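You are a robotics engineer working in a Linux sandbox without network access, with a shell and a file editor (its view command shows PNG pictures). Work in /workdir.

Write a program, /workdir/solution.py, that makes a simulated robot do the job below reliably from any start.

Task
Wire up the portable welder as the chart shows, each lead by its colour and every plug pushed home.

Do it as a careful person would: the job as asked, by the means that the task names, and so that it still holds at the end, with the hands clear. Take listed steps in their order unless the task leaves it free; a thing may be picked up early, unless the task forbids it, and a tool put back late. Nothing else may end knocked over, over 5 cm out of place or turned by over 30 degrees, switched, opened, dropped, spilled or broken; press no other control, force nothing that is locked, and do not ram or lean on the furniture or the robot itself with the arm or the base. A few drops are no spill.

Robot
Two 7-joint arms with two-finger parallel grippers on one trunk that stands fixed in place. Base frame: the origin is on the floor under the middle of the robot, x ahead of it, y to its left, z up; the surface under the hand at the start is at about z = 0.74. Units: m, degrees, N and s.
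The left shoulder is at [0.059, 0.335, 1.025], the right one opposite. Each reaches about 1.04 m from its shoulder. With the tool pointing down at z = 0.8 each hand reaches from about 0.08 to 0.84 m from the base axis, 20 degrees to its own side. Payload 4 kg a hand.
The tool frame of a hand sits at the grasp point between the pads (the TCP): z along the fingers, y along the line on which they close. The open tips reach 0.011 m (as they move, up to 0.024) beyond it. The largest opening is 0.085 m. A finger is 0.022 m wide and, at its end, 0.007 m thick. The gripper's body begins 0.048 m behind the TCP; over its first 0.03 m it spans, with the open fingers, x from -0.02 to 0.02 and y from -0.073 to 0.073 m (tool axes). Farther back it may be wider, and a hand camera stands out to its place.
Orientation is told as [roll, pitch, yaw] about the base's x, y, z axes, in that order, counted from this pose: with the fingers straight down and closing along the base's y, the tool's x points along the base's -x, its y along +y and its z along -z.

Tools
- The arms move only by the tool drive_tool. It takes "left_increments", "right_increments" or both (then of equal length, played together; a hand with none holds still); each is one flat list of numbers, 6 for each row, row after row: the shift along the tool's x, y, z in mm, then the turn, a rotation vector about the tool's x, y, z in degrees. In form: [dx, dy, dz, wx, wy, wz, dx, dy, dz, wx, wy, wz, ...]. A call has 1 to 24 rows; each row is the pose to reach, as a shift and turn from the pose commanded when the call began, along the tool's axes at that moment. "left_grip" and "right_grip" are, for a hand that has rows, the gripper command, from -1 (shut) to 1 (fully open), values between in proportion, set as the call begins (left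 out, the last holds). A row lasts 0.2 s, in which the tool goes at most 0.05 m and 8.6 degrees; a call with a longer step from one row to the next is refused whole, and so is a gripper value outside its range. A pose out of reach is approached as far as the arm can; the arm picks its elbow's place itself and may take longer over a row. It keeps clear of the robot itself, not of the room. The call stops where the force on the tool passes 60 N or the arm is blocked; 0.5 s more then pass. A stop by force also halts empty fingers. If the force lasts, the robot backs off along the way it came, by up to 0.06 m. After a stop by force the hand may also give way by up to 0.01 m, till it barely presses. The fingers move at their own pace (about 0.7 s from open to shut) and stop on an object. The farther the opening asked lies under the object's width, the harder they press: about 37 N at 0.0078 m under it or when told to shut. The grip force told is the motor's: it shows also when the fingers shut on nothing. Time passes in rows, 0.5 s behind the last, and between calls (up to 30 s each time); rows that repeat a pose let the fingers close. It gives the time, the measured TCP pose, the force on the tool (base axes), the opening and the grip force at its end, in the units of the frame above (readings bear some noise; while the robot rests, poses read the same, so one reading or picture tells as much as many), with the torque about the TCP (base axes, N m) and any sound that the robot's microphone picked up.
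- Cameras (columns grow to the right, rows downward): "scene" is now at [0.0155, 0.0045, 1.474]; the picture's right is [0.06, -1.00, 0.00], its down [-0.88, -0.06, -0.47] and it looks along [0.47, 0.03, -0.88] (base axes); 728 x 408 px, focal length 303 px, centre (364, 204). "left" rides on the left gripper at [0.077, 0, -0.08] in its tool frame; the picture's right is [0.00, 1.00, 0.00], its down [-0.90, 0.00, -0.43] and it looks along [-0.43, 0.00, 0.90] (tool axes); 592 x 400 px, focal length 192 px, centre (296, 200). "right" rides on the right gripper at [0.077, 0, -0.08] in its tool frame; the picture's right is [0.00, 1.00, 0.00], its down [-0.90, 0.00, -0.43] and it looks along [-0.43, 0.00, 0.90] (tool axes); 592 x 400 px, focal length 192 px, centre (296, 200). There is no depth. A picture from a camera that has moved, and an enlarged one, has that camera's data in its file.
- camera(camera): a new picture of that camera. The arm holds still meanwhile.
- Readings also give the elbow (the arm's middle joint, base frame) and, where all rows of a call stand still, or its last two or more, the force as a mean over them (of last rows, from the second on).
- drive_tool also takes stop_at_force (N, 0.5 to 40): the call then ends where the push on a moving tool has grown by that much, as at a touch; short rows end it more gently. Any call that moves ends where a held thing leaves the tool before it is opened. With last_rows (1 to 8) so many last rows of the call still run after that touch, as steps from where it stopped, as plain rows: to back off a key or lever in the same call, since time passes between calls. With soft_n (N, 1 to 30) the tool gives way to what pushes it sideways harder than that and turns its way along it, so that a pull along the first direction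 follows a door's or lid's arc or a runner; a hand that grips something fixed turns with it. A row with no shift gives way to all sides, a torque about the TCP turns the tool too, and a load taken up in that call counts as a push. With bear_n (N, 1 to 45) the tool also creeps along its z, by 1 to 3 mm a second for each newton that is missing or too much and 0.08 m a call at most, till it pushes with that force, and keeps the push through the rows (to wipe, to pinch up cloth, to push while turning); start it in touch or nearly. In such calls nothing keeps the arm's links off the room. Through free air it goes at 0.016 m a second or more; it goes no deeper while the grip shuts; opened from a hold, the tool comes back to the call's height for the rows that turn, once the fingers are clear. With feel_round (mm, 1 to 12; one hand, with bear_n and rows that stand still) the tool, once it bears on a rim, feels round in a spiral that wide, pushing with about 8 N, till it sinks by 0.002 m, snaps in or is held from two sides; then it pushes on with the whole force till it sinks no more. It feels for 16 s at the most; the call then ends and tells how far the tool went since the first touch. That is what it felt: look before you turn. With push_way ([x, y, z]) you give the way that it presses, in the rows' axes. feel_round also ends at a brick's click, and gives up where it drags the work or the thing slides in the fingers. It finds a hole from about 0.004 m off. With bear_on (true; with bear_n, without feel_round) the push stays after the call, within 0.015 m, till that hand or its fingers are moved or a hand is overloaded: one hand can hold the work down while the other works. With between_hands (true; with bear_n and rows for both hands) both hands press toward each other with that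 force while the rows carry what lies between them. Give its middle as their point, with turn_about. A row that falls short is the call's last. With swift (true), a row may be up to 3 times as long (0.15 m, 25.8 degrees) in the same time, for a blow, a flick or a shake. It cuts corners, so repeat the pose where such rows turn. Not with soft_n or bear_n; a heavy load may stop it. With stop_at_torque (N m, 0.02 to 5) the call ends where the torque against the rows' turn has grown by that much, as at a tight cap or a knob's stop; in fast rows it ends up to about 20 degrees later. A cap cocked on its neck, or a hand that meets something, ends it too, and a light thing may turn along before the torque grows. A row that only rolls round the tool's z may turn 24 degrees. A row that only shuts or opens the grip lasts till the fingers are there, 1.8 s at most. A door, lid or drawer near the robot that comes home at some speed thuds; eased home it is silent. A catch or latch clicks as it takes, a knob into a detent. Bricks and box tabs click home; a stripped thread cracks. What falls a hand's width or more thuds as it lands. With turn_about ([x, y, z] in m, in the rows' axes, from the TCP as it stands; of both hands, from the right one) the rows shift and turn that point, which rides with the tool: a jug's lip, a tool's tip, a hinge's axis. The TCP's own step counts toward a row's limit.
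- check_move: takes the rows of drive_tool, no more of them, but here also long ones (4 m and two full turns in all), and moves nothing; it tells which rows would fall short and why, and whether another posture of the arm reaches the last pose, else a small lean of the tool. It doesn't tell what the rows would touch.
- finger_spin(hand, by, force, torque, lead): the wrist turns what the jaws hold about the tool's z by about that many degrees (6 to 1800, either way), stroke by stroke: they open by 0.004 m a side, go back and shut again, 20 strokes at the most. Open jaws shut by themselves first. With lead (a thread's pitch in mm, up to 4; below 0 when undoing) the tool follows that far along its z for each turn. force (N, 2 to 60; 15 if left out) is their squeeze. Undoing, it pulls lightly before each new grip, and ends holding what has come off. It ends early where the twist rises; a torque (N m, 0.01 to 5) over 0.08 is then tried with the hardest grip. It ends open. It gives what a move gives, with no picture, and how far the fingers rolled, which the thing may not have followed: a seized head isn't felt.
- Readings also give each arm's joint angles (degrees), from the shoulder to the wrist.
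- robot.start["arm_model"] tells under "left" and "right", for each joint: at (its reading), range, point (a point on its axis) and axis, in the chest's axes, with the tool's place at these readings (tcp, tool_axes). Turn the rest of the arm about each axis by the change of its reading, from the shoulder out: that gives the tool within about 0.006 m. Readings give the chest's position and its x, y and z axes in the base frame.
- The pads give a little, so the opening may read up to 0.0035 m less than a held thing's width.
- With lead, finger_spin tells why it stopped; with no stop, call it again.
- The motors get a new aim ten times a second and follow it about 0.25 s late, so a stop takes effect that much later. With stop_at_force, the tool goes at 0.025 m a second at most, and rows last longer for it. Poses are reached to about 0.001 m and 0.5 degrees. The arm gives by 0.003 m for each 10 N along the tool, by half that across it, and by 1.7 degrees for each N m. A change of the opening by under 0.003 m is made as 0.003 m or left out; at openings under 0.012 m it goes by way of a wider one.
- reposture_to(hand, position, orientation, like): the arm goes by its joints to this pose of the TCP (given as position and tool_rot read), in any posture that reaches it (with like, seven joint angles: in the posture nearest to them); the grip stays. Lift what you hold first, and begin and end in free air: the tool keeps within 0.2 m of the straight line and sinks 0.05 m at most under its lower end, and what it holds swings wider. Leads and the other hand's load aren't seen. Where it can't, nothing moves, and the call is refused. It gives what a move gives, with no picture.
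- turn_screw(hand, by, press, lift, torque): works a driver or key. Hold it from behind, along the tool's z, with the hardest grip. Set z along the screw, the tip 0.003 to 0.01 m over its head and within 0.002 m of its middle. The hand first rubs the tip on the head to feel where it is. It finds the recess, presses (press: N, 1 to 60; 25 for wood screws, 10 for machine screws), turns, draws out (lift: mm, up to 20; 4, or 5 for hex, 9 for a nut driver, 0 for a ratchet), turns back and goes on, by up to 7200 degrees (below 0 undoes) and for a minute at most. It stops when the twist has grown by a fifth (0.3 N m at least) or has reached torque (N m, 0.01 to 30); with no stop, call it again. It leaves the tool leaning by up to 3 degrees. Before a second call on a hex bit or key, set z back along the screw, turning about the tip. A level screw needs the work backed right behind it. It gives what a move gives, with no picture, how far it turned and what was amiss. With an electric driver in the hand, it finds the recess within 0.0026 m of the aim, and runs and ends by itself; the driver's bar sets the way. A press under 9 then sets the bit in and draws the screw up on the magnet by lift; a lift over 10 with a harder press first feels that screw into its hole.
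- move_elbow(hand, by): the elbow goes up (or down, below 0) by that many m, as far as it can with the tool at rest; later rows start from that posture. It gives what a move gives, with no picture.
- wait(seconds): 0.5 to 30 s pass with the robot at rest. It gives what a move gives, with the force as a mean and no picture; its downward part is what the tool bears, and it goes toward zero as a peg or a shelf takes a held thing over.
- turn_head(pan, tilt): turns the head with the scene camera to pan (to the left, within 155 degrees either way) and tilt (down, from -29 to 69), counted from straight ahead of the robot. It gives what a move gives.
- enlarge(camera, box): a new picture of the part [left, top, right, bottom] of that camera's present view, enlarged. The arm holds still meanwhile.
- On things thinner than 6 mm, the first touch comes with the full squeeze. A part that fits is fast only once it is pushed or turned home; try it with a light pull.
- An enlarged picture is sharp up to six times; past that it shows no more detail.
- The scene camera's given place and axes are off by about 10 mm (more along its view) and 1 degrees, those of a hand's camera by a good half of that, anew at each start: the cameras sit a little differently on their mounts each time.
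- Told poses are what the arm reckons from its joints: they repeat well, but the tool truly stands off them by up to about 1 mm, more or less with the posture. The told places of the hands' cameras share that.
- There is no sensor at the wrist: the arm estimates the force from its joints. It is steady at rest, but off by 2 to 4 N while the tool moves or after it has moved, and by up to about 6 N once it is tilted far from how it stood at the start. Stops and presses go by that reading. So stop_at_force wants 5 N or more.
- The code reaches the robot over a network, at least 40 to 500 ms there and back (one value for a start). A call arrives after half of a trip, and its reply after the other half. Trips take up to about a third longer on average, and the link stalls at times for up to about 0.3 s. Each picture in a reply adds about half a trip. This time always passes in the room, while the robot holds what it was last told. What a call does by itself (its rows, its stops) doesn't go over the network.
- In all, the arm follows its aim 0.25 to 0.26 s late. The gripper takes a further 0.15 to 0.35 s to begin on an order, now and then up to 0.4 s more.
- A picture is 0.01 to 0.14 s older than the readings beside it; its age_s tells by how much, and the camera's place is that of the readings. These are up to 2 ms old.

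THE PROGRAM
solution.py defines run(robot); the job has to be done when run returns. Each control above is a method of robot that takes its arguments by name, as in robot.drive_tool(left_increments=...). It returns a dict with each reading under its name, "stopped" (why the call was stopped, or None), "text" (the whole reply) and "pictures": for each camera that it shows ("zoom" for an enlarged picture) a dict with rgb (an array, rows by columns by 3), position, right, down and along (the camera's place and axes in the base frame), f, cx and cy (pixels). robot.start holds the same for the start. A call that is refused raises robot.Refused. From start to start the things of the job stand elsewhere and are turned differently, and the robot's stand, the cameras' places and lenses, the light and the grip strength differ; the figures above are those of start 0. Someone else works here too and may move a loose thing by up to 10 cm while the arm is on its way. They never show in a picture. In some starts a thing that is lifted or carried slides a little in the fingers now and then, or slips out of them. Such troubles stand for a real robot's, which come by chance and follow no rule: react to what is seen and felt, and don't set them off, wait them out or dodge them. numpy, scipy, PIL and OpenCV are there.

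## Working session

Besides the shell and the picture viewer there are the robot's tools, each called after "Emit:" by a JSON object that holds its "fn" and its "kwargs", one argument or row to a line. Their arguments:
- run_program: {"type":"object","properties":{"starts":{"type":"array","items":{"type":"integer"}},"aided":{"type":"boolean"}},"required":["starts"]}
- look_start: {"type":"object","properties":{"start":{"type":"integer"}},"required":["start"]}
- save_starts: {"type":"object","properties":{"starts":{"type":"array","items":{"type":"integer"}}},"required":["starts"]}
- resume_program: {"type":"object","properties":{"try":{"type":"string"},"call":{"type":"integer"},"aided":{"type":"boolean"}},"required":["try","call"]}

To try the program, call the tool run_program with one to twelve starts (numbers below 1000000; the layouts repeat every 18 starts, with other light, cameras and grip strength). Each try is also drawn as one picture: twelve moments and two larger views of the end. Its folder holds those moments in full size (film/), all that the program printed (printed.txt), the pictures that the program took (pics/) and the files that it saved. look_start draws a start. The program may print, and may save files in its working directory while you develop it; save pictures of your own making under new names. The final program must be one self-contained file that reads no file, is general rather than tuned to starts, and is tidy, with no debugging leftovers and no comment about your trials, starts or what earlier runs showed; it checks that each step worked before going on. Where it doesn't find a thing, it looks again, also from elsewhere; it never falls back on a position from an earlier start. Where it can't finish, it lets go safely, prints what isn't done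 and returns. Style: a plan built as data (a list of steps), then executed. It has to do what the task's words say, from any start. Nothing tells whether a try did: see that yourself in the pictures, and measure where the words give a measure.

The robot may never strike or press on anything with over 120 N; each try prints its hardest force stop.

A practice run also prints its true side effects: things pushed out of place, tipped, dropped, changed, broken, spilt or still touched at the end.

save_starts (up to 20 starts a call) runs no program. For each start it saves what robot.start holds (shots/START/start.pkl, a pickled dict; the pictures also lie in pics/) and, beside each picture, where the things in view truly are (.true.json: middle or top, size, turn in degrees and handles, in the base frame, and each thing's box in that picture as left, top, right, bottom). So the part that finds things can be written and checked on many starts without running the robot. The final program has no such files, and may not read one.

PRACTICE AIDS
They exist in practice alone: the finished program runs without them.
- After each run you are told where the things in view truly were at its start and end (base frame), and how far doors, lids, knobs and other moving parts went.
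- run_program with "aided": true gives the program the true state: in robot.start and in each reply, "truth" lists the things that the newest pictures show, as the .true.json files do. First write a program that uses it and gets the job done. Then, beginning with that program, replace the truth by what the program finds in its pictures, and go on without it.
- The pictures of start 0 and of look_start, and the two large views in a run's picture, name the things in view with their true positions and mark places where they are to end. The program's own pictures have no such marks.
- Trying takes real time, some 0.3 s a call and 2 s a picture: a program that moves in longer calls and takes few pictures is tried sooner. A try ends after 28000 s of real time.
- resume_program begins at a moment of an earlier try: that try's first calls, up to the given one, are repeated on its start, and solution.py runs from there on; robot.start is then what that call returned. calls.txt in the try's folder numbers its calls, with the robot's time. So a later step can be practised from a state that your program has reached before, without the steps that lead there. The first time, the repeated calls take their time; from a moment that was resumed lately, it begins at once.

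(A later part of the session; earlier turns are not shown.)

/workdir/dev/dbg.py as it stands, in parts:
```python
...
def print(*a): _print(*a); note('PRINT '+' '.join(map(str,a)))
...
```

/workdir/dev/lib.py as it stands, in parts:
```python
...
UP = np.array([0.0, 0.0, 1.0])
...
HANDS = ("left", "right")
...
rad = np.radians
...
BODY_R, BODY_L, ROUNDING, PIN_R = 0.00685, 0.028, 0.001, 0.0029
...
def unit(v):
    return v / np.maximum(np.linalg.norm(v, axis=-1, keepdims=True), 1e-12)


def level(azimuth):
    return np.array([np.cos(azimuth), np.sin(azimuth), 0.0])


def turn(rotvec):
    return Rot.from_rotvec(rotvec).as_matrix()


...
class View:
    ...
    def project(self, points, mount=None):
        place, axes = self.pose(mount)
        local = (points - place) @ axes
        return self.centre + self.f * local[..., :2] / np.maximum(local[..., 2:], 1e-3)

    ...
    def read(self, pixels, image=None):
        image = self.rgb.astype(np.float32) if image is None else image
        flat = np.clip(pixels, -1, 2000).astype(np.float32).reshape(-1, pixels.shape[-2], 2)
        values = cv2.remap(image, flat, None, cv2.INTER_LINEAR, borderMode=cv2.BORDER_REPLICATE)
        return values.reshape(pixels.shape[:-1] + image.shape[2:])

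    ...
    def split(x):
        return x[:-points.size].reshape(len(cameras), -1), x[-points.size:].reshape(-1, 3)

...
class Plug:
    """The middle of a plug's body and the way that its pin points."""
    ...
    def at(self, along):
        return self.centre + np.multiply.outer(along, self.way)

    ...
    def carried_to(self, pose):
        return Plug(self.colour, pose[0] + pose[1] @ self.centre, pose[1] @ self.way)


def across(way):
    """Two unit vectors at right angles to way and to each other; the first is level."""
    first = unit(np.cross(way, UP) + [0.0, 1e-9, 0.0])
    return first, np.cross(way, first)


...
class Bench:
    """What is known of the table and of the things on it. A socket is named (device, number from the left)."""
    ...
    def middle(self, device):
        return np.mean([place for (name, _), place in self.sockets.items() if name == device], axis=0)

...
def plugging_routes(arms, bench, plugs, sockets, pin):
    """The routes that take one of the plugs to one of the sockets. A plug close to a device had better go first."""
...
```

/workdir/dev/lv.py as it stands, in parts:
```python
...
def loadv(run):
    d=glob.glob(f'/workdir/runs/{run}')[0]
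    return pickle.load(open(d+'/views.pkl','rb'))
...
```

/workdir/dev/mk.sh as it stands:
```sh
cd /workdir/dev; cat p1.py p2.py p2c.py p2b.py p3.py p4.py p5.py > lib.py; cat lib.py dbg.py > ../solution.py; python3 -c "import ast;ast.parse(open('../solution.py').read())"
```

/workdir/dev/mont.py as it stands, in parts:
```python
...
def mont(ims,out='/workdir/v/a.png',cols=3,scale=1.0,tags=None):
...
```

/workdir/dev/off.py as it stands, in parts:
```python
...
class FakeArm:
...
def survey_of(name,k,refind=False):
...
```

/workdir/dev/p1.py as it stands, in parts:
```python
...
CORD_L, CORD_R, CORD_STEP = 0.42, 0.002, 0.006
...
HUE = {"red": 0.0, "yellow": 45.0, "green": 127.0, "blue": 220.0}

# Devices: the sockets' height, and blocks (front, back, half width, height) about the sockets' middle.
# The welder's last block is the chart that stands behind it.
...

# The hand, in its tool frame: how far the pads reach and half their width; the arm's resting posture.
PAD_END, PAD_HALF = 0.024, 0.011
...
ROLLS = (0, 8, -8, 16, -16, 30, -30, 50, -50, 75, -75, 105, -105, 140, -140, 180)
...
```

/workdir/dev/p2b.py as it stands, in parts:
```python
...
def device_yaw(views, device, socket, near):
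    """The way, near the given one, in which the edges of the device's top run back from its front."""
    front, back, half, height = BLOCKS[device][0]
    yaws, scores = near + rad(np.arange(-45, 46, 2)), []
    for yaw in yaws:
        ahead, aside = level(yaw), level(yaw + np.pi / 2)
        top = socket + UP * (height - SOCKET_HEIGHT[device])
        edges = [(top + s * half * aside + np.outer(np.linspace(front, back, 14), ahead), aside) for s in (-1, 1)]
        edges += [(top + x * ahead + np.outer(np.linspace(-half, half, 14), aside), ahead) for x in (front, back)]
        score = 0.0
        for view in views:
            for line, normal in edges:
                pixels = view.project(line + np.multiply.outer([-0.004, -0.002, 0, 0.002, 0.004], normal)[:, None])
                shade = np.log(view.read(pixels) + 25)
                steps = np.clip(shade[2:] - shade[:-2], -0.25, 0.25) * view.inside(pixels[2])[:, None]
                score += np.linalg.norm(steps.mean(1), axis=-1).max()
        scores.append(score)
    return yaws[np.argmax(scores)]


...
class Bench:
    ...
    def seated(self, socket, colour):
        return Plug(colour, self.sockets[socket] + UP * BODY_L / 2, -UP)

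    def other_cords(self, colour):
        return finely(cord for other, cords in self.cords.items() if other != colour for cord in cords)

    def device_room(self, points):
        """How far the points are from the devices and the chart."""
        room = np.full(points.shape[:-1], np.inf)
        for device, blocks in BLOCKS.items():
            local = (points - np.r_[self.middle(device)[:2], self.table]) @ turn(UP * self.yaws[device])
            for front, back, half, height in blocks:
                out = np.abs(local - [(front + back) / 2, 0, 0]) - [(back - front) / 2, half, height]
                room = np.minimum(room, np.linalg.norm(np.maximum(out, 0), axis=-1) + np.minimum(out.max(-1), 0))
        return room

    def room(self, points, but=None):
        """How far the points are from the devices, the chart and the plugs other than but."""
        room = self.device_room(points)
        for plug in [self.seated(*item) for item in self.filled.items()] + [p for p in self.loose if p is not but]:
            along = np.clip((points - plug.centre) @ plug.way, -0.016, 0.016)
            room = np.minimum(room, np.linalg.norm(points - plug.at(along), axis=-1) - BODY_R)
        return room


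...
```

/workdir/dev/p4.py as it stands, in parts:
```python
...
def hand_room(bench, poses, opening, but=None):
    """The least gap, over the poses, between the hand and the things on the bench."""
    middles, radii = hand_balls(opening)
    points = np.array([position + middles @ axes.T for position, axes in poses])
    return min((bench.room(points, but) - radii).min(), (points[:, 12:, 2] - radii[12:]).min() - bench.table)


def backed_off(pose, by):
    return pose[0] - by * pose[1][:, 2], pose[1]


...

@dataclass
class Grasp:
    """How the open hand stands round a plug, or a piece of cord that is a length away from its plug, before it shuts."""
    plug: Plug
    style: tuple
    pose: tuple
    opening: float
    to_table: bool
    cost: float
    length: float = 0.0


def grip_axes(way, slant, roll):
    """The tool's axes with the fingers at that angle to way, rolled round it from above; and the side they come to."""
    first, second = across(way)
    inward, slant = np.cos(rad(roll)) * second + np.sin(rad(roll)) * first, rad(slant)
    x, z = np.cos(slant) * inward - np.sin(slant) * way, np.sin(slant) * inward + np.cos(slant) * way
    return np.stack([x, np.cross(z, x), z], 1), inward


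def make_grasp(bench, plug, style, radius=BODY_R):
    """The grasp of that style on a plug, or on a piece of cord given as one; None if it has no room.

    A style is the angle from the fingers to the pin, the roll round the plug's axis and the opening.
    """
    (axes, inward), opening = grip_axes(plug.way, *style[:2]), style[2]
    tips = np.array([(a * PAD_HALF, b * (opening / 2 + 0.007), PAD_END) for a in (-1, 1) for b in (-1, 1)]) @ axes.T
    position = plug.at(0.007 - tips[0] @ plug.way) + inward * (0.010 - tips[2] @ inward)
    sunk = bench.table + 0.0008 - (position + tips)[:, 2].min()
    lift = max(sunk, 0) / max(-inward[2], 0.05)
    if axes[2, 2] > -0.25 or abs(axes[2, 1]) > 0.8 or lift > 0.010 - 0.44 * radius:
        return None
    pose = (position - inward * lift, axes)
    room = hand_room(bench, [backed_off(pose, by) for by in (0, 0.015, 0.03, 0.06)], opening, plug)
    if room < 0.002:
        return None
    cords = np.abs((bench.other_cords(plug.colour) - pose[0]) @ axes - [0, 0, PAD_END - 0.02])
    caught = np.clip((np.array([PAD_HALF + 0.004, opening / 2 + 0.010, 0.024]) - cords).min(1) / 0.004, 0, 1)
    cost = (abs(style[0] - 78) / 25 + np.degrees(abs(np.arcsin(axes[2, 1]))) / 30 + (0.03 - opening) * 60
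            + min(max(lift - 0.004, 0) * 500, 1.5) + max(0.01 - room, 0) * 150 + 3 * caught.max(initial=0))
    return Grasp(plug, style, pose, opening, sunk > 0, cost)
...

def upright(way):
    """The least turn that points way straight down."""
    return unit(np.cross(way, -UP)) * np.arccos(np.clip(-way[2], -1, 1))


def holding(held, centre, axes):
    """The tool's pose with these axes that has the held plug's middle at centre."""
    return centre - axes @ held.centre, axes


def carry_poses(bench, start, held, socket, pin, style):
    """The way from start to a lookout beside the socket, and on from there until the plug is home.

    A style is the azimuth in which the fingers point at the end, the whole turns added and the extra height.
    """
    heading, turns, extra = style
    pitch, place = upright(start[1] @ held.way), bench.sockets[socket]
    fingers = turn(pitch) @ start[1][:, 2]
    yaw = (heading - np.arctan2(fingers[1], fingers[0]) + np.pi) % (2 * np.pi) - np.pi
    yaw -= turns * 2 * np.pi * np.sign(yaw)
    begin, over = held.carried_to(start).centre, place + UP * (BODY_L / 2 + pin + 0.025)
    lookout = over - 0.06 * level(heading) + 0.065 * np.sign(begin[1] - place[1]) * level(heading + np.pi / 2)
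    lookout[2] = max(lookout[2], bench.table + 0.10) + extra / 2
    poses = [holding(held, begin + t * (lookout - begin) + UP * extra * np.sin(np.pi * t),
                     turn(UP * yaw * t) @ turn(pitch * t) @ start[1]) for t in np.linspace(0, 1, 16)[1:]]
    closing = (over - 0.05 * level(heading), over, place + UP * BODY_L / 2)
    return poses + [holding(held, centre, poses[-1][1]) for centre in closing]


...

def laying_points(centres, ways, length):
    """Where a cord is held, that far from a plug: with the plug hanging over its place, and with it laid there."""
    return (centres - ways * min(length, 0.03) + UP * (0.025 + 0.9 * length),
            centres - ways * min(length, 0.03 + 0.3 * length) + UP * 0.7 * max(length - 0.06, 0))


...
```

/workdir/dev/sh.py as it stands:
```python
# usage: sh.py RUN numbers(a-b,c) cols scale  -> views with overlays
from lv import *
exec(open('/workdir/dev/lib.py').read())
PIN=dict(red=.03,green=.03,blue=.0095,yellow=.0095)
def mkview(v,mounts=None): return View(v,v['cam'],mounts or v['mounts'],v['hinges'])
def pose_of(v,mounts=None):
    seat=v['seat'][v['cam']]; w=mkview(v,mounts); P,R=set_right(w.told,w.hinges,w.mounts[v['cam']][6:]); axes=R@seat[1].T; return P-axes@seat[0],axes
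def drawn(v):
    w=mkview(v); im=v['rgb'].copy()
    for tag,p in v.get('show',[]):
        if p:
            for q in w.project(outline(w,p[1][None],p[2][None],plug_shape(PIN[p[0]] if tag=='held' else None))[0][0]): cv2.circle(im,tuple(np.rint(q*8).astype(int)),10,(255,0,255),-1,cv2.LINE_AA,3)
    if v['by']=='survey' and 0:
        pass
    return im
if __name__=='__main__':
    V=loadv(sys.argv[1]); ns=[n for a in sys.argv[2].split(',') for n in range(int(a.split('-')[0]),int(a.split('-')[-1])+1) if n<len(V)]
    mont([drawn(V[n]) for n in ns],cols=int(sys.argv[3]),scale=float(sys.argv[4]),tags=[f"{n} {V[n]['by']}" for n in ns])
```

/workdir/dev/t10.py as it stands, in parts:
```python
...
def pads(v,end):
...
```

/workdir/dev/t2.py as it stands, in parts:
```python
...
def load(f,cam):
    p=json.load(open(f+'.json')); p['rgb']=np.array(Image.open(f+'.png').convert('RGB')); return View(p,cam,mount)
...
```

```bash
cd /workdir/dev; mkdir -p old5; cp p*.py old5/; cat > t31.py <<'E'
from off import *
import os
def bench_of(name):
    V=loadv(name); i=[i for i,v in enumerate(V) if v['by']=='survey'][0]
    b0=V[i]['bench']; b=Bench(b0['table'],dict(b0['sockets']),dict(b0['yaws']))
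    st=pickle.load(open(f"../shots/{int(name.split('start')[1])%18}/start.pkl",'rb')); return b,[FakeArm(st,h) for h in HANDS]
if __name__=='__main__':
  print(' '*26,' '.join(f'{a:6d}' for a in range(-150,181,30)))
  for name in sys.argv[1:]:
    b,arms=bench_of(name)
    for s,pin in ((('lens',0),.0095),(('stylus',0),.0297)):
        b.filled={o:'red' for o in b.sockets if o!=s}
        for dy in (-0.12,0.12):
            row=[]
            for az in range(-150,181,30):
                p=Plug('red',np.r_[b.middle('welder')[0]-0.14,b.middle('welder')[1]+dy,b.table+BODY_R],level(rad(az))); b.loose=[p]
                R=plugging_routes(arms,b,[p],[s],pin); d=8*np.linalg.norm(b.sockets[s]-p.centre)
                r=min(R,key=lambda r:r.cost) if R else None
                row.append(f'{r.arm.name[0]}{r.cost-d:3.1f}/{min(len(R)//5,9)}' if R else '     -')
            print(f'{name[9:]:3} {s[0]:8} dy={dy:5.2f}     ',' '.join(row))
E
time python3 t31.py 023_start15 022_start7; for r in ../runs/02[23]*; do grep -h -o 'tried=[0-9]*' $r/log.txt; done | sort | uniq -c
```

```text
                             -150   -120    -90    -60    -30      0     30     60     90    120    150    180
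15  lens     dy=-0.12           - r2.2/1 l2.7/0 l2.7/0 l3.9/0 l3.6/1 l1.9/1 l1.6/3 l1.3/4 r1.9/3 r2.1/3 r2.7/2
15  lens     dy= 0.12      r1.9/3 r2.1/3 r1.8/2 r2.0/1      - l4.7/0 l4.5/1 r2.2/1 r2.1/3 r1.9/4 r2.2/2 r2.2/2
15  stylus   dy=-0.12      l1.3/2 l0.8/2 l1.2/1 l1.5/0 l2.6/1 l1.0/2 l0.9/4 l0.9/5 l0.8/5 l1.2/4 l0.7/3 l1.1/2
15  stylus   dy= 0.12      l0.9/3 l0.7/3 l1.4/2 l1.6/0      - l1.9/1 l1.6/2 l1.3/3 l1.1/5 l1.0/5 l1.3/4 l1.3/3
7   lens     dy=-0.12           - r1.6/2 r1.7/2 r1.8/1      - l4.4/1 l4.5/0 l2.5/1 l2.1/3 r1.9/3 r1.9/3 r2.5/2
7   lens     dy= 0.12      r2.0/2 r1.8/4 r1.4/3 r1.6/2 r1.7/2 r1.7/1 r3.2/0 r2.3/0 r2.3/1 r2.2/2 r2.7/2 r2.3/2
7   stylus   dy=-0.12      l2.8/2 l2.4/2 l2.5/1 l2.5/0 l3.8/0 l3.4/1 l1.9/2 l1.8/2 l1.6/2 l1.7/3 l2.2/3 l2.4/2
7   stylus   dy= 0.12      l2.3/3 l2.0/2 r1.5/3 r1.9/1 r2.2/0      -      -      - l2.2/0 l2.1/2      - l2.2/3
    174 tried=1
      2 tried=3
real	0m59.941s
user	0m59.526s
sys	0m0.225s
```

```bash
cd /workdir/dev; python3 - <<'E'
s=open('p4.py').read()
a=s.index('def carry_poses'); b=s.index('def laying_points')
new='''def closing_poses(held, start, end):
    """From the lookout to a pose over the socket: the plug comes in from the front and rights itself on the way."""
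    axes = start[1] @ turn(Rot.from_matrix(start[1].T @ end[1]).as_rotvec() / 2)
    centre = held.carried_to(end).centre - 0.03 * unit(end[1][:, 2] * [1, 1, 0])
    centre[2] = (centre[2] + held.carried_to(start).centre[2]) / 2
    return [holding(held, centre, axes), end]


def carry_poses(bench, start, held, socket, pin, style):
    """The way from start to a lookout before the socket, and three more poses from there until the plug is home.

    A style is the azimuth in which the fingers point at the end, the whole turns added, how late the hand
    pitches and the extra height. At the lookout the hand is still tipped down, which keeps the wrist off the trunk.
    """
    heading, turns, late, extra = style
    place, stood = bench.sockets[socket], turn(upright(start[1] @ held.way)) @ start[1]
    yaw = (heading - np.arctan2(stood[1, 2], stood[0, 2]) + np.pi) % (2 * np.pi) - np.pi
    yaw -= turns * 2 * np.pi * np.sign(yaw)
    pitch = Rot.from_matrix(turn(rad(30) * level(heading - yaw + np.pi / 2)) @ stood @ start[1].T).as_rotvec()
    begin, over = held.carried_to(start).centre, place + UP * (BODY_L / 2 + pin + 0.025)
    lookout = over - 0.06 * level(heading) + 0.05 * np.sign(begin[1] - place[1]) * level(heading + np.pi / 2)
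    lookout[2] = max(lookout[2], bench.table + 0.10) + extra / 2
    poses = [holding(held, begin + t * (lookout - begin) + UP * extra * np.sin(np.pi * t),
                     turn(UP * yaw * t) @ turn(pitch * t ** late) @ start[1]) for t in np.linspace(0, 1, 15)[1:]]
    over, home = (holding(held, centre, turn(UP * yaw) @ stood) for centre in (over, place + UP * BODY_L / 2))
    return poses + closing_poses(held, poses[-1], over) + [home]


def carry_options(bench, start, held, socket, pin):
    """The ways to the socket on which the hand and the plug meet nothing: a list of (cost, poses)."""
    options = []
    for offset, whole, late in product((0, 12, -12, 24, -24, 38, -38, 55, -55, 70, -70), (0, 1), (1, 4)):
        for extra in (0.0, 0.04, 0.09):
            poses = carry_poses(bench, start, held, socket, pin, (bench.yaws[socket[0]] + rad(offset), whole, late, extra))
            room = hand_room(bench, [backed_off(poses[-1], by) for by in (0, 0.02, 0.05)], 0.024)
            if room < 0.001:
                break
            tips = np.array([held.carried_to(pose).at(BODY_L / 2 + pin) for pose in poses[:-1]])
            if min(hand_room(bench, poses[2:-1], 0.014), bench.room(tips).min()) > 0.012:
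                options.append((abs(offset) / 60 + 1.5 * whole + 8 * extra + max(0.004 - room, 0) * 200, [start] + poses))
                break
    return options


'''
open('p4.py','w').write(s[:a]+new+s[b:])
E
sh mk.sh; time python3 t31.py 023_start15 022_start7
```

```text
                             -150   -120    -90    -60    -30      0     30     60     90    120    150    180
15  lens     dy=-0.12      r1.3/9 r0.9/9 r0.9/9 r0.9/9 r1.1/9 r1.7/3 l1.4/2 l1.4/3 r1.6/9 r0.9/9 r0.9/9 r1.6/9
15  lens     dy= 0.12      r0.9/9 r1.0/9 r1.0/9 r0.9/9 r1.0/9 r1.0/9 l1.8/9 r1.0/9 r1.0/9 r0.9/9 r1.6/9 r1.5/9
15  stylus   dy=-0.12      l0.8/8 l0.5/9 l0.7/9 l0.7/7 l1.9/9 l0.5/9 l0.7/9 l0.7/9 l0.7/9 l0.7/9 l0.5/9 l0.7/9
15  stylus   dy= 0.12      l0.3/9 l0.3/9 l0.6/9 l1.2/3 r1.8/3 l0.6/9 l0.3/9 l0.3/9 l0.3/9 l0.3/9 l0.5/9 l0.5/9
7   lens     dy=-0.12      r1.3/9 r0.7/9 r0.6/9 r0.5/9 r0.5/9 r1.0/9 l1.7/4 r1.7/3 r1.6/9 r0.6/9 r0.7/9 r1.6/9
7   lens     dy= 0.12      r0.7/9 r0.9/9 r0.9/9 r1.0/9 r1.0/9 r0.9/9 r1.2/9 r0.9/7 r0.9/9 r0.8/9 r1.7/9 r0.9/9
7   stylus   dy=-0.12      l1.3/9 l0.7/9 l1.0/9 l1.0/9 r1.7/9 l0.7/9 l0.8/9 l0.8/9 l0.8/9 l1.0/9 l0.6/9 l0.7/9
7   stylus   dy= 0.12      l0.8/9 l0.6/9 l1.5/9 l3.5/1 r1.1/0 l1.6/7 l0.9/9 l0.6/9 l0.6/9 l0.7/9 l1.0/9 l0.9/9
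real	1m35.560s
user	1m35.044s
sys	0m0.172s
```

```bash
cd /workdir; python3 - <<'E'
import json,glob
for n in (0,15):
    t=json.load(open(glob.glob(f'shots/{n}/pics/*scene*.true.json')[0]))
    for x in (t if isinstance(t,list) else t['things']):
        if any(k in x['name'] for k in('weld','knob','lens','stylus','earth','battery')): print({k:v for k,v in x.items() if k!='box'})
E
cd dev; cat > t32.py <<'E'
from off import *
V=loadv('023_start15'); ims=[]
for n in (5,6,7,11,12,13):
    v=V[n]; w=mkview(v,V[20]['mounts']); b0=V[20]['bench']; b=Bench(b0['table'],b0['sockets'],b0['yaws']); im=v['rgb'].copy()
    m=np.r_[b.middle('welder')[:2],b.table]; R=turn(UP*b.yaws['welder'])
    for (f,k,l,r,h),c in (((-0.028,0.083,0.092,-0.092,0.072),(255,0,255)),((-0.041,-0.028,-0.036,-0.064,0.046),(0,0,255))):
        P=np.array(list(product((f,k),(l,r),(0,h))))
        for i,j in combinations(range(8),2):
            if (P[i]!=P[j]).sum()==1: cv2.line(im,*[tuple(np.rint(w.project(m+R@P[x])).astype(int).tolist()) for x in(i,j)],c,1)
    ims.append(im)
mont(ims,cols=3,scale=1)
E
python3 t32.py
```

```text
{'name': 'stylus stand', 'centre': [0.527, -0.141, 0.797], 'size': [0.072, 0.11, 0.114], 'yaw': -83.0, 'tilt': 0, 'foot_top_z': [0.74, 0.854]}
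{'name': 'lens stand', 'centre': [0.471, 0.169, 0.795], 'size': [0.072, 0.112, 0.109], 'yaw': -83.0, 'tilt': 0, 'foot_top_z': [0.74, 0.849]}
{'name': 'battery pack', 'centre': [0.455, 0.277, 0.765], 'size': [0.072, 0.11, 0.05], 'yaw': -84.0, 'tilt': 0, 'foot_top_z': [0.74, 0.79]}
{'name': 'earth block', 'centre': [0.516, -0.248, 0.76], 'size': [0.072, 0.11, 0.04], 'yaw': -86.0, 'tilt': 0, 'foot_top_z': [0.74, 0.78]}
{'name': 'lens stand', 'centre': [0.457, 0.121, 0.795], 'size': [0.072, 0.112, 0.109], 'yaw': -88.0, 'tilt': 0, 'foot_top_z': [0.74, 0.849]}
{'name': 'battery pack', 'centre': [0.53, 0.23, 0.765], 'size': [0.072, 0.11, 0.05], 'yaw': -100.0, 'tilt': 0, 'foot_top_z': [0.74, 0.79]}
{'name': 'earth block', 'centre': [0.501, -0.291, 0.76], 'size': [0.072, 0.11, 0.04], 'yaw': -97.0, 'tilt': 0, 'foot_top_z': [0.74, 0.78]}
{'name': 'stylus stand', 'centre': [0.475, -0.185, 0.797], 'size': [0.072, 0.11, 0.114], 'yaw': -92.0, 'tilt': 0, 'foot_top_z': [0.74, 0.854]}
```

View /workdir/v/a.png

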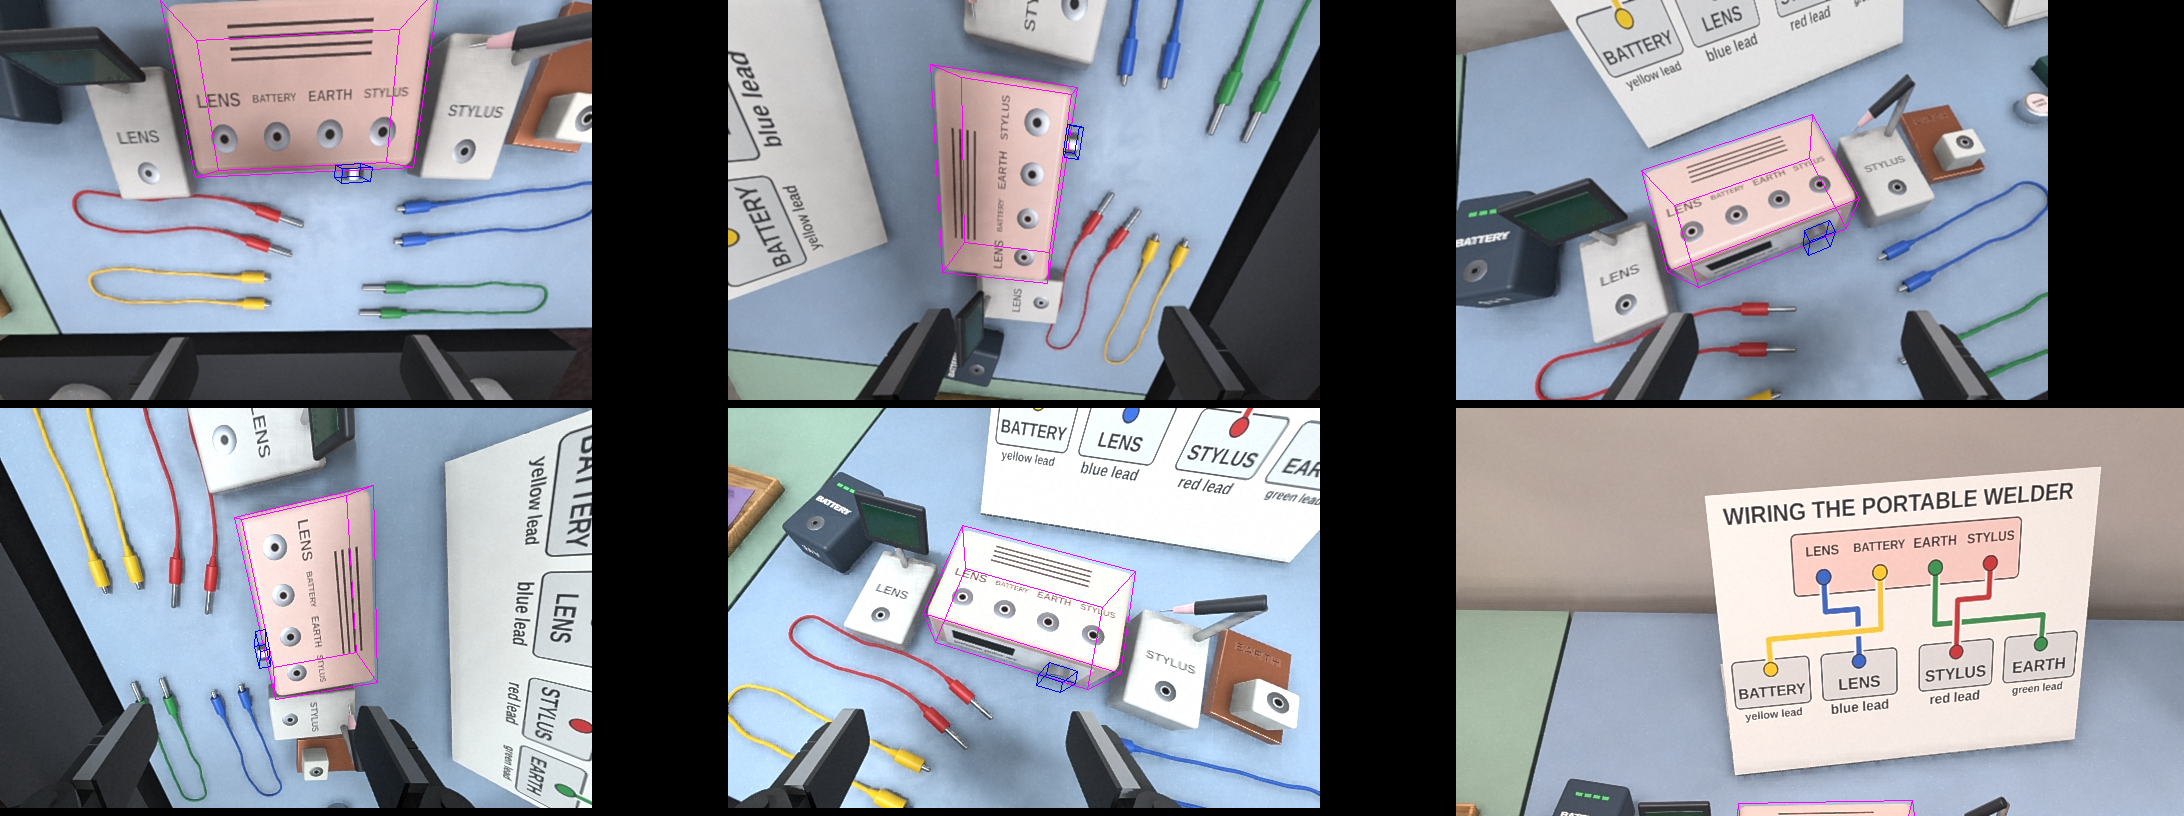

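```bash
cd /workdir/dev; python3 - <<'E'
import re
s=open('p1.py').read()
a=s.index('# Devices: the sockets'); b=s.index('# The hand, in its tool frame')
s=s[:a]+'''# Devices: the sockets' height, and blocks (front, back, right, left, height) about the sockets' middle.
# The welder's further blocks are its knob and the chart that stands behind it.
SOCKET_HEIGHT = {"welder": 0.0728, "battery": 0.0497, "lens": 0.0288, "stylus": 0.0408, "earth": 0.0408}
SOCKET_PITCH = 0.042
HOLE, WASHER = (0.0015, 0.0058), (0.008, 0.012)
CHART_DEVICES = ("battery", "lens", "stylus", "earth")
BLOCKS = {
    "welder": [(-0.028, 0.083, -0.092, 0.092, 0.072), (-0.042, 0.0, -0.066, -0.034, 0.048), (0.135, 0.30, -0.22, 0.22, 0.27)],
    "battery": [(-0.025, 0.086, -0.036, 0.036, 0.050)],
    "lens": [(-0.025, 0.086, -0.036, 0.036, 0.028), (0.045, 0.090, -0.038, 0.038, 0.110)],
    "stylus": [(-0.025, 0.086, -0.036, 0.036, 0.040), (0.035, 0.088, -0.038, 0.038, 0.115)],
    "earth": [(-0.026, 0.085, -0.036, 0.036, 0.014), (-0.020, 0.020, -0.020, 0.020, 0.040)],
}

'''+s[b:]
open('p1.py','w').write(s)
s=open('p2b.py').read()
s=s.replace("front, back, half, height = BLOCKS[device][0]","front, back, _, half, height = BLOCKS[device][0]")
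s=s.replace('''            for front, back, half, height in blocks:
                out = np.abs(local - [(front + back) / 2, 0, 0]) - [(back - front) / 2, half, height]
''','''            for front, back, right, left, height in blocks:
                out = np.maximum([front, right, -height] - local, local - [back, left, height])
''')
s=s.replace('''        """How far the points are from the devices, the chart and the plugs other than but."""
        room = self.device_room(points)
        for plug in [self.seated(*item) for item in self.filled.items()] + [p for p in self.loose if p is not but]:
''','''        """How far the points are from the devices, the chart and the plugs other than but."""
        room = self.device_room(points)
        for plug in [self.seated(*item) for item in self.filled.items()] + [p for p in self.loose if p is not but]:
''')
open('p2b.py','w').write(s)

s=open('p4.py').read()
a=s.index('@dataclass\nclass Grasp'); b=s.index('def upright(way)')
s=s[:a]+'''@dataclass
class Grasp:
    """How the open hand stands round a piece of a lead before it shuts.

    The piece is the plug or its cord, a length away from it, as it will lie between the shut pads.
    With a sense of -1 the piece's way points back along the lead.
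    """
    plug: Plug
    piece: Plug
    style: tuple
    pose: tuple
    opening: float
    to_table: bool
    cost: float
    length: float = 0.0
    sense: int = 1


def grip_axes(way, slant, roll):
    """The tool's axes with the fingers at that angle to way, rolled round it from above; and the side they come to."""
    first, second = across(way)
    inward, slant = np.cos(rad(roll)) * second + np.sin(rad(roll)) * first, rad(slant)
    x, z = np.cos(slant) * inward - np.sin(slant) * way, np.sin(slant) * inward + np.cos(slant) * way
    return np.stack([x, np.cross(z, x), z], 1), inward


def make_grasp(bench, plug, piece, style, ahead=0.007, radius=BODY_R):
    """The grasp of that style, with the pads reaching so far ahead of the piece's middle; None if it has no room.

    A style is the angle from the fingers to the piece's way, the roll round that way and the opening.
    """
    (axes, inward), opening = grip_axes(piece.way, *style[:2]), style[2]
    tips = np.array([(a * PAD_HALF, b * (opening / 2 + 0.007), PAD_END) for a in (-1, 1) for b in (-1, 1)]) @ axes.T
    position = piece.at(ahead - tips[0] @ piece.way) + inward * (0.010 - tips[2] @ inward)
    sunk = bench.table + 0.0008 - (position + tips)[:, 2].min()
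    lift = max(sunk, 0) / max(-inward[2], 0.05)
    if axes[2, 2] > -0.25 or abs(axes[2, 1]) > 0.8 or lift > 0.010 - 0.44 * radius:
        return None
    pose = (position - inward * lift, axes)
    room = hand_room(bench, [backed_off(pose, by) for by in (0, 0.015, 0.03, 0.06)], opening, plug if radius == BODY_R else None)
    if room < 0.002:
        return None
    cords = np.abs((bench.other_cords(plug.colour) - pose[0]) @ axes - [0, 0, PAD_END - 0.02])
    caught = np.clip((np.array([PAD_HALF + 0.004, opening / 2 + 0.010, 0.024]) - cords).min(1) / 0.004, 0, 1)
    cost = (abs(style[0] - 78) / 25 + np.degrees(abs(np.arcsin(axes[2, 1]))) / 30 + abs(0.03 - opening) * 60
            + min(max(lift - 0.004, 0) * 500, 1.5) + max(0.01 - room, 0) * 150 + 3 * caught.max(initial=0))
    return Grasp(plug, piece, style, pose, opening, sunk > 0, cost)


def best_grasps(grasps):
    return sorted((grasp for grasp in grasps if grasp), key=lambda grasp: grasp.cost)


def grasps_for(bench, plug):
    """The grasps in which the plug can be seen well and pushed home."""
    return best_grasps(make_grasp(bench, plug, plug, style) for style in product((78, 70), ROLLS, (0.03, 0.022)))


def pinches_for(bench, plug, cord):
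    """The grasps, on the plug or on its cord, that will do to pull it elsewhere.

    A hand that comes in low and askew needs less room beside a device; its pads then turn the piece to them.
    """
    pieces = [(0.0, plug.centre, plug.way, BODY_R)]
    pieces += [(k * CORD_STEP, cord[k], unit(cord[k - 1] - cord[k + 1]), CORD_R) for k in range(7, min(len(cord) - 1, 36), 2)]
    grasps = []
    for (length, centre, way, radius), sense in product(pieces, (1, -1)):
        wide, tried = 0.03 if length else 0.038, []
        styles = [(0, style) for style in product((90, 70, 50), ROLLS, (0.03,) if length else (0.03, 0.022))]
        styles += [(skew, (slant, 0, wide)) for skew in (25, -25, 40, -40) for slant in (60, 45)]
        for skew, style in styles:
            piece = Plug(plug.colour, centre, turn(UP * rad(skew)) @ way * sense)
            grasp = make_grasp(bench, plug, piece, style, 0.013, radius)
            if grasp:
                grasp.cost += abs(skew) / 80 + (1 + 25 * length if length else 0)
                grasp.length, grasp.sense = length, sense
                tried.append(grasp)
        grasps += best_grasps(tried)[:1 if length else 3]
    return best_grasps(grasps)


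'''+s[b:]
open('p4.py','w').write(s)
E
sh mk.sh; cat > t33.py <<'E'
from off import *
np.set_printoptions(precision=3,suppress=True)
def show(name,k,colours=HUE,refind=False):
    views,b,arms,n=survey_of(name,k,refind)
    for p in b.loose:
        G=grasps_for(b,p)
        if p.colour in colours and (not G or G[0].cost>2.5):
            cord=min(b.cords[p.colour],key=lambda c:np.linalg.norm(c[0]-p.centre)); t=time.time(); P=pinches_for(b,p,cord)
            print(name,k,p.colour,'room %.0f'%(1000*b.device_room(p.centre)),'g',G and round(G[0].cost,1),'|',[(round(g.length,2),g.sense,g.style[:2],int(np.degrees(np.arccos(np.clip(abs(g.piece.way@p.way),0,1)))) if not g.length else '',round(float(g.cost),1)) for g in P[:3]])
for n in (0,13,3,4,7): show(f'022_start{n}',0)
for n in (1,2,5,6,8,9,10,11,12,14,15,16): show(f'023_start{n}',0)
for name,k,c in (('022_start2',1,'blue'),('022_start2',2,'blue'),('022_start2',3,'blue'),('022_start2',8,'red'),('022_start2',9,'red'),('022_start7',3,'yellow'),('022_start7',8,'blue'),('023_start2',1,'blue'),('023_start2',2,'blue'),('023_start12',1,'red'),('023_start15',1,'red'),('023_start15',2,'red'),('023_start15',3,'red'),('023_start15',4,'red')): show(name,k,[c])
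E
python3 t33.py
```

```text
022_start0 0 yellow room 86 g 2.5 | [(0.0, 1, (90, 8), 0, 2.5), (0.0, 1, (70, 8), 0, 2.6), (0.0, -1, (70, -8), 0, 2.6)]
022_start0 0 blue room 37 g 2.7 | [(0.0, -1, (70, 0), 0, 2.0), (0.0, -1, (70, -8), 0, 2.1), (0.0, -1, (70, -8), 0, 2.5)]
022_start4 0 red room 103 g 3.6 | [(0.0, -1, (70, -8), 0, 3.1), (0.0, -1, (70, -8), 0, 3.2), (0.0, 1, (90, 8), 0, 3.8)]
022_start7 0 yellow room 118 g 3.5 | [(0.0, -1, (70, 8), 0, 1.7), (0.0, -1, (70, 8), 0, 1.9), (0.0, -1, (60, 0), 39, 2.0)]
022_start7 0 blue room 29 g [] | [(0.0, 1, (60, 0), 39, 2.7), (0.0, -1, (60, 0), 39, 2.9), (0.0, -1, (45, 0), 39, 3.5)]
023_start2 0 blue room 22 g [] | [(0.17, 1, (70, 0), '', 7.2), (0.17, -1, (90, 0), '', 7.4), (0.16, 1, (60, 0), '', 7.6)]
023_start5 0 red room 113 g 2.6 | [(0.0, -1, (70, -8), 0, 2.8), (0.0, 1, (90, 8), 0, 2.8), (0.0, -1, (90, -8), 0, 2.8)]
023_start6 0 blue room 34 g [] | [(0.0, -1, (60, 0), 39, 2.6), (0.0, 1, (60, 0), 39, 2.7), (0.0, -1, (45, 0), 39, 3.3)]
023_start9 0 green room 28 g [] | [(0.0, -1, (60, 0), 39, 2.7), (0.0, -1, (70, -8), 0, 2.8), (0.0, -1, (70, -8), 0, 3.1)]
023_start12 0 red room 50 g [] | [(0.0, -1, (70, 8), 0, 2.2), (0.0, -1, (70, 8), 0, 2.5), (0.0, 1, (60, 0), 39, 2.6)]
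023_start12 0 yellow room 144 g 2.5 | [(0.0, -1, (70, 8), 0, 3.1), (0.0, -1, (45, 0), 39, 3.5), (0.05, -1, (70, 0), '', 3.6)]
023_start14 0 blue room 26 g [] | [(0.0, 1, (60, 0), 39, 2.6), (0.0, 1, (45, 0), 39, 3.3), (0.05, 1, (60, 0), '', 5.1)]
023_start15 0 red room 48 g [] | [(0.0, -1, (50, 0), 0, 1.7), (0.0, -1, (70, 0), 0, 1.8), (0.0, -1, (50, 0), 0, 1.9)]
023_start15 0 blue room 34 g 2.6 | [(0.0, -1, (70, -8), 0, 2.6), (0.0, -1, (60, 0), 39, 2.6), (0.0, -1, (60, 0), 24, 2.6)]
022_start2 1 blue room 9 g [] | [(0.08, 1, (70, 50), '', 4.3), (0.13, 1, (70, 30), '', 4.6), (0.11, 1, (70, 105), '', 4.6)]
022_start2 2 blue room 22 g [] | [(0.08, 1, (60, 0), '', 5.5), (0.07, 1, (60, 0), '', 5.8), (0.09, 1, (60, 0), '', 5.8)]
022_start2 3 blue room 9 g [] | [(0.2, 1, (70, 0), '', 6.5), (0.21, 1, (50, 0), '', 7.4), (0.17, 1, (60, 0), '', 7.7)]
022_start2 8 red room -7 g [] | [(0.19, 1, (70, -50), '', 6.7), (0.2, 1, (70, -50), '', 6.8), (0.19, -1, (90, 50), '', 6.8)]
022_start2 9 red room 8 g [] | [(0.21, 1, (70, -105), '', 7.0), (0.2, 1, (60, 0), '', 7.9)]
022_start7 3 yellow room 14 g [] | [(0.11, 1, (70, 0), '', 4.2), (0.11, -1, (70, 0), '', 4.2), (0.1, 1, (70, -16), '', 4.3)]
022_start7 8 blue room 20 g [] | [(0.0, -1, (60, 0), 39, 2.6), (0.0, -1, (45, 0), 39, 3.2), (0.2, 1, (70, 0), '', 6.3)]
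023_start2 1 blue room 10 g [] | [(0.13, 1, (70, 180), '', 4.5), (0.11, 1, (70, -105), '', 4.6), (0.1, 1, (70, 105), '', 4.7)]
023_start2 2 blue room 18 g [] | [(0.05, 1, (60, 0), '', 6.1), (0.07, 1, (60, 0), '', 6.5), (0.15, 1, (60, 0), '', 6.6)]
023_start12 1 red room 42 g 3.4 | [(0.0, -1, (60, 0), 24, 1.5), (0.0, -1, (60, 0), 39, 1.7), (0.0, -1, (70, 8), 0, 1.7)]
023_start15 2 red room -1 g [] | [(0.14, 1, (70, 30), '', 5.2), (0.13, 1, (50, 180), '', 5.3), (0.1, 1, (70, -75), '', 5.4)]
023_start15 3 red room 10 g [] | [(0.14, 1, (50, 180), '', 5.6), (0.17, 1, (70, 0), '', 5.7), (0.15, 1, (60, 0), '', 5.8)]
```

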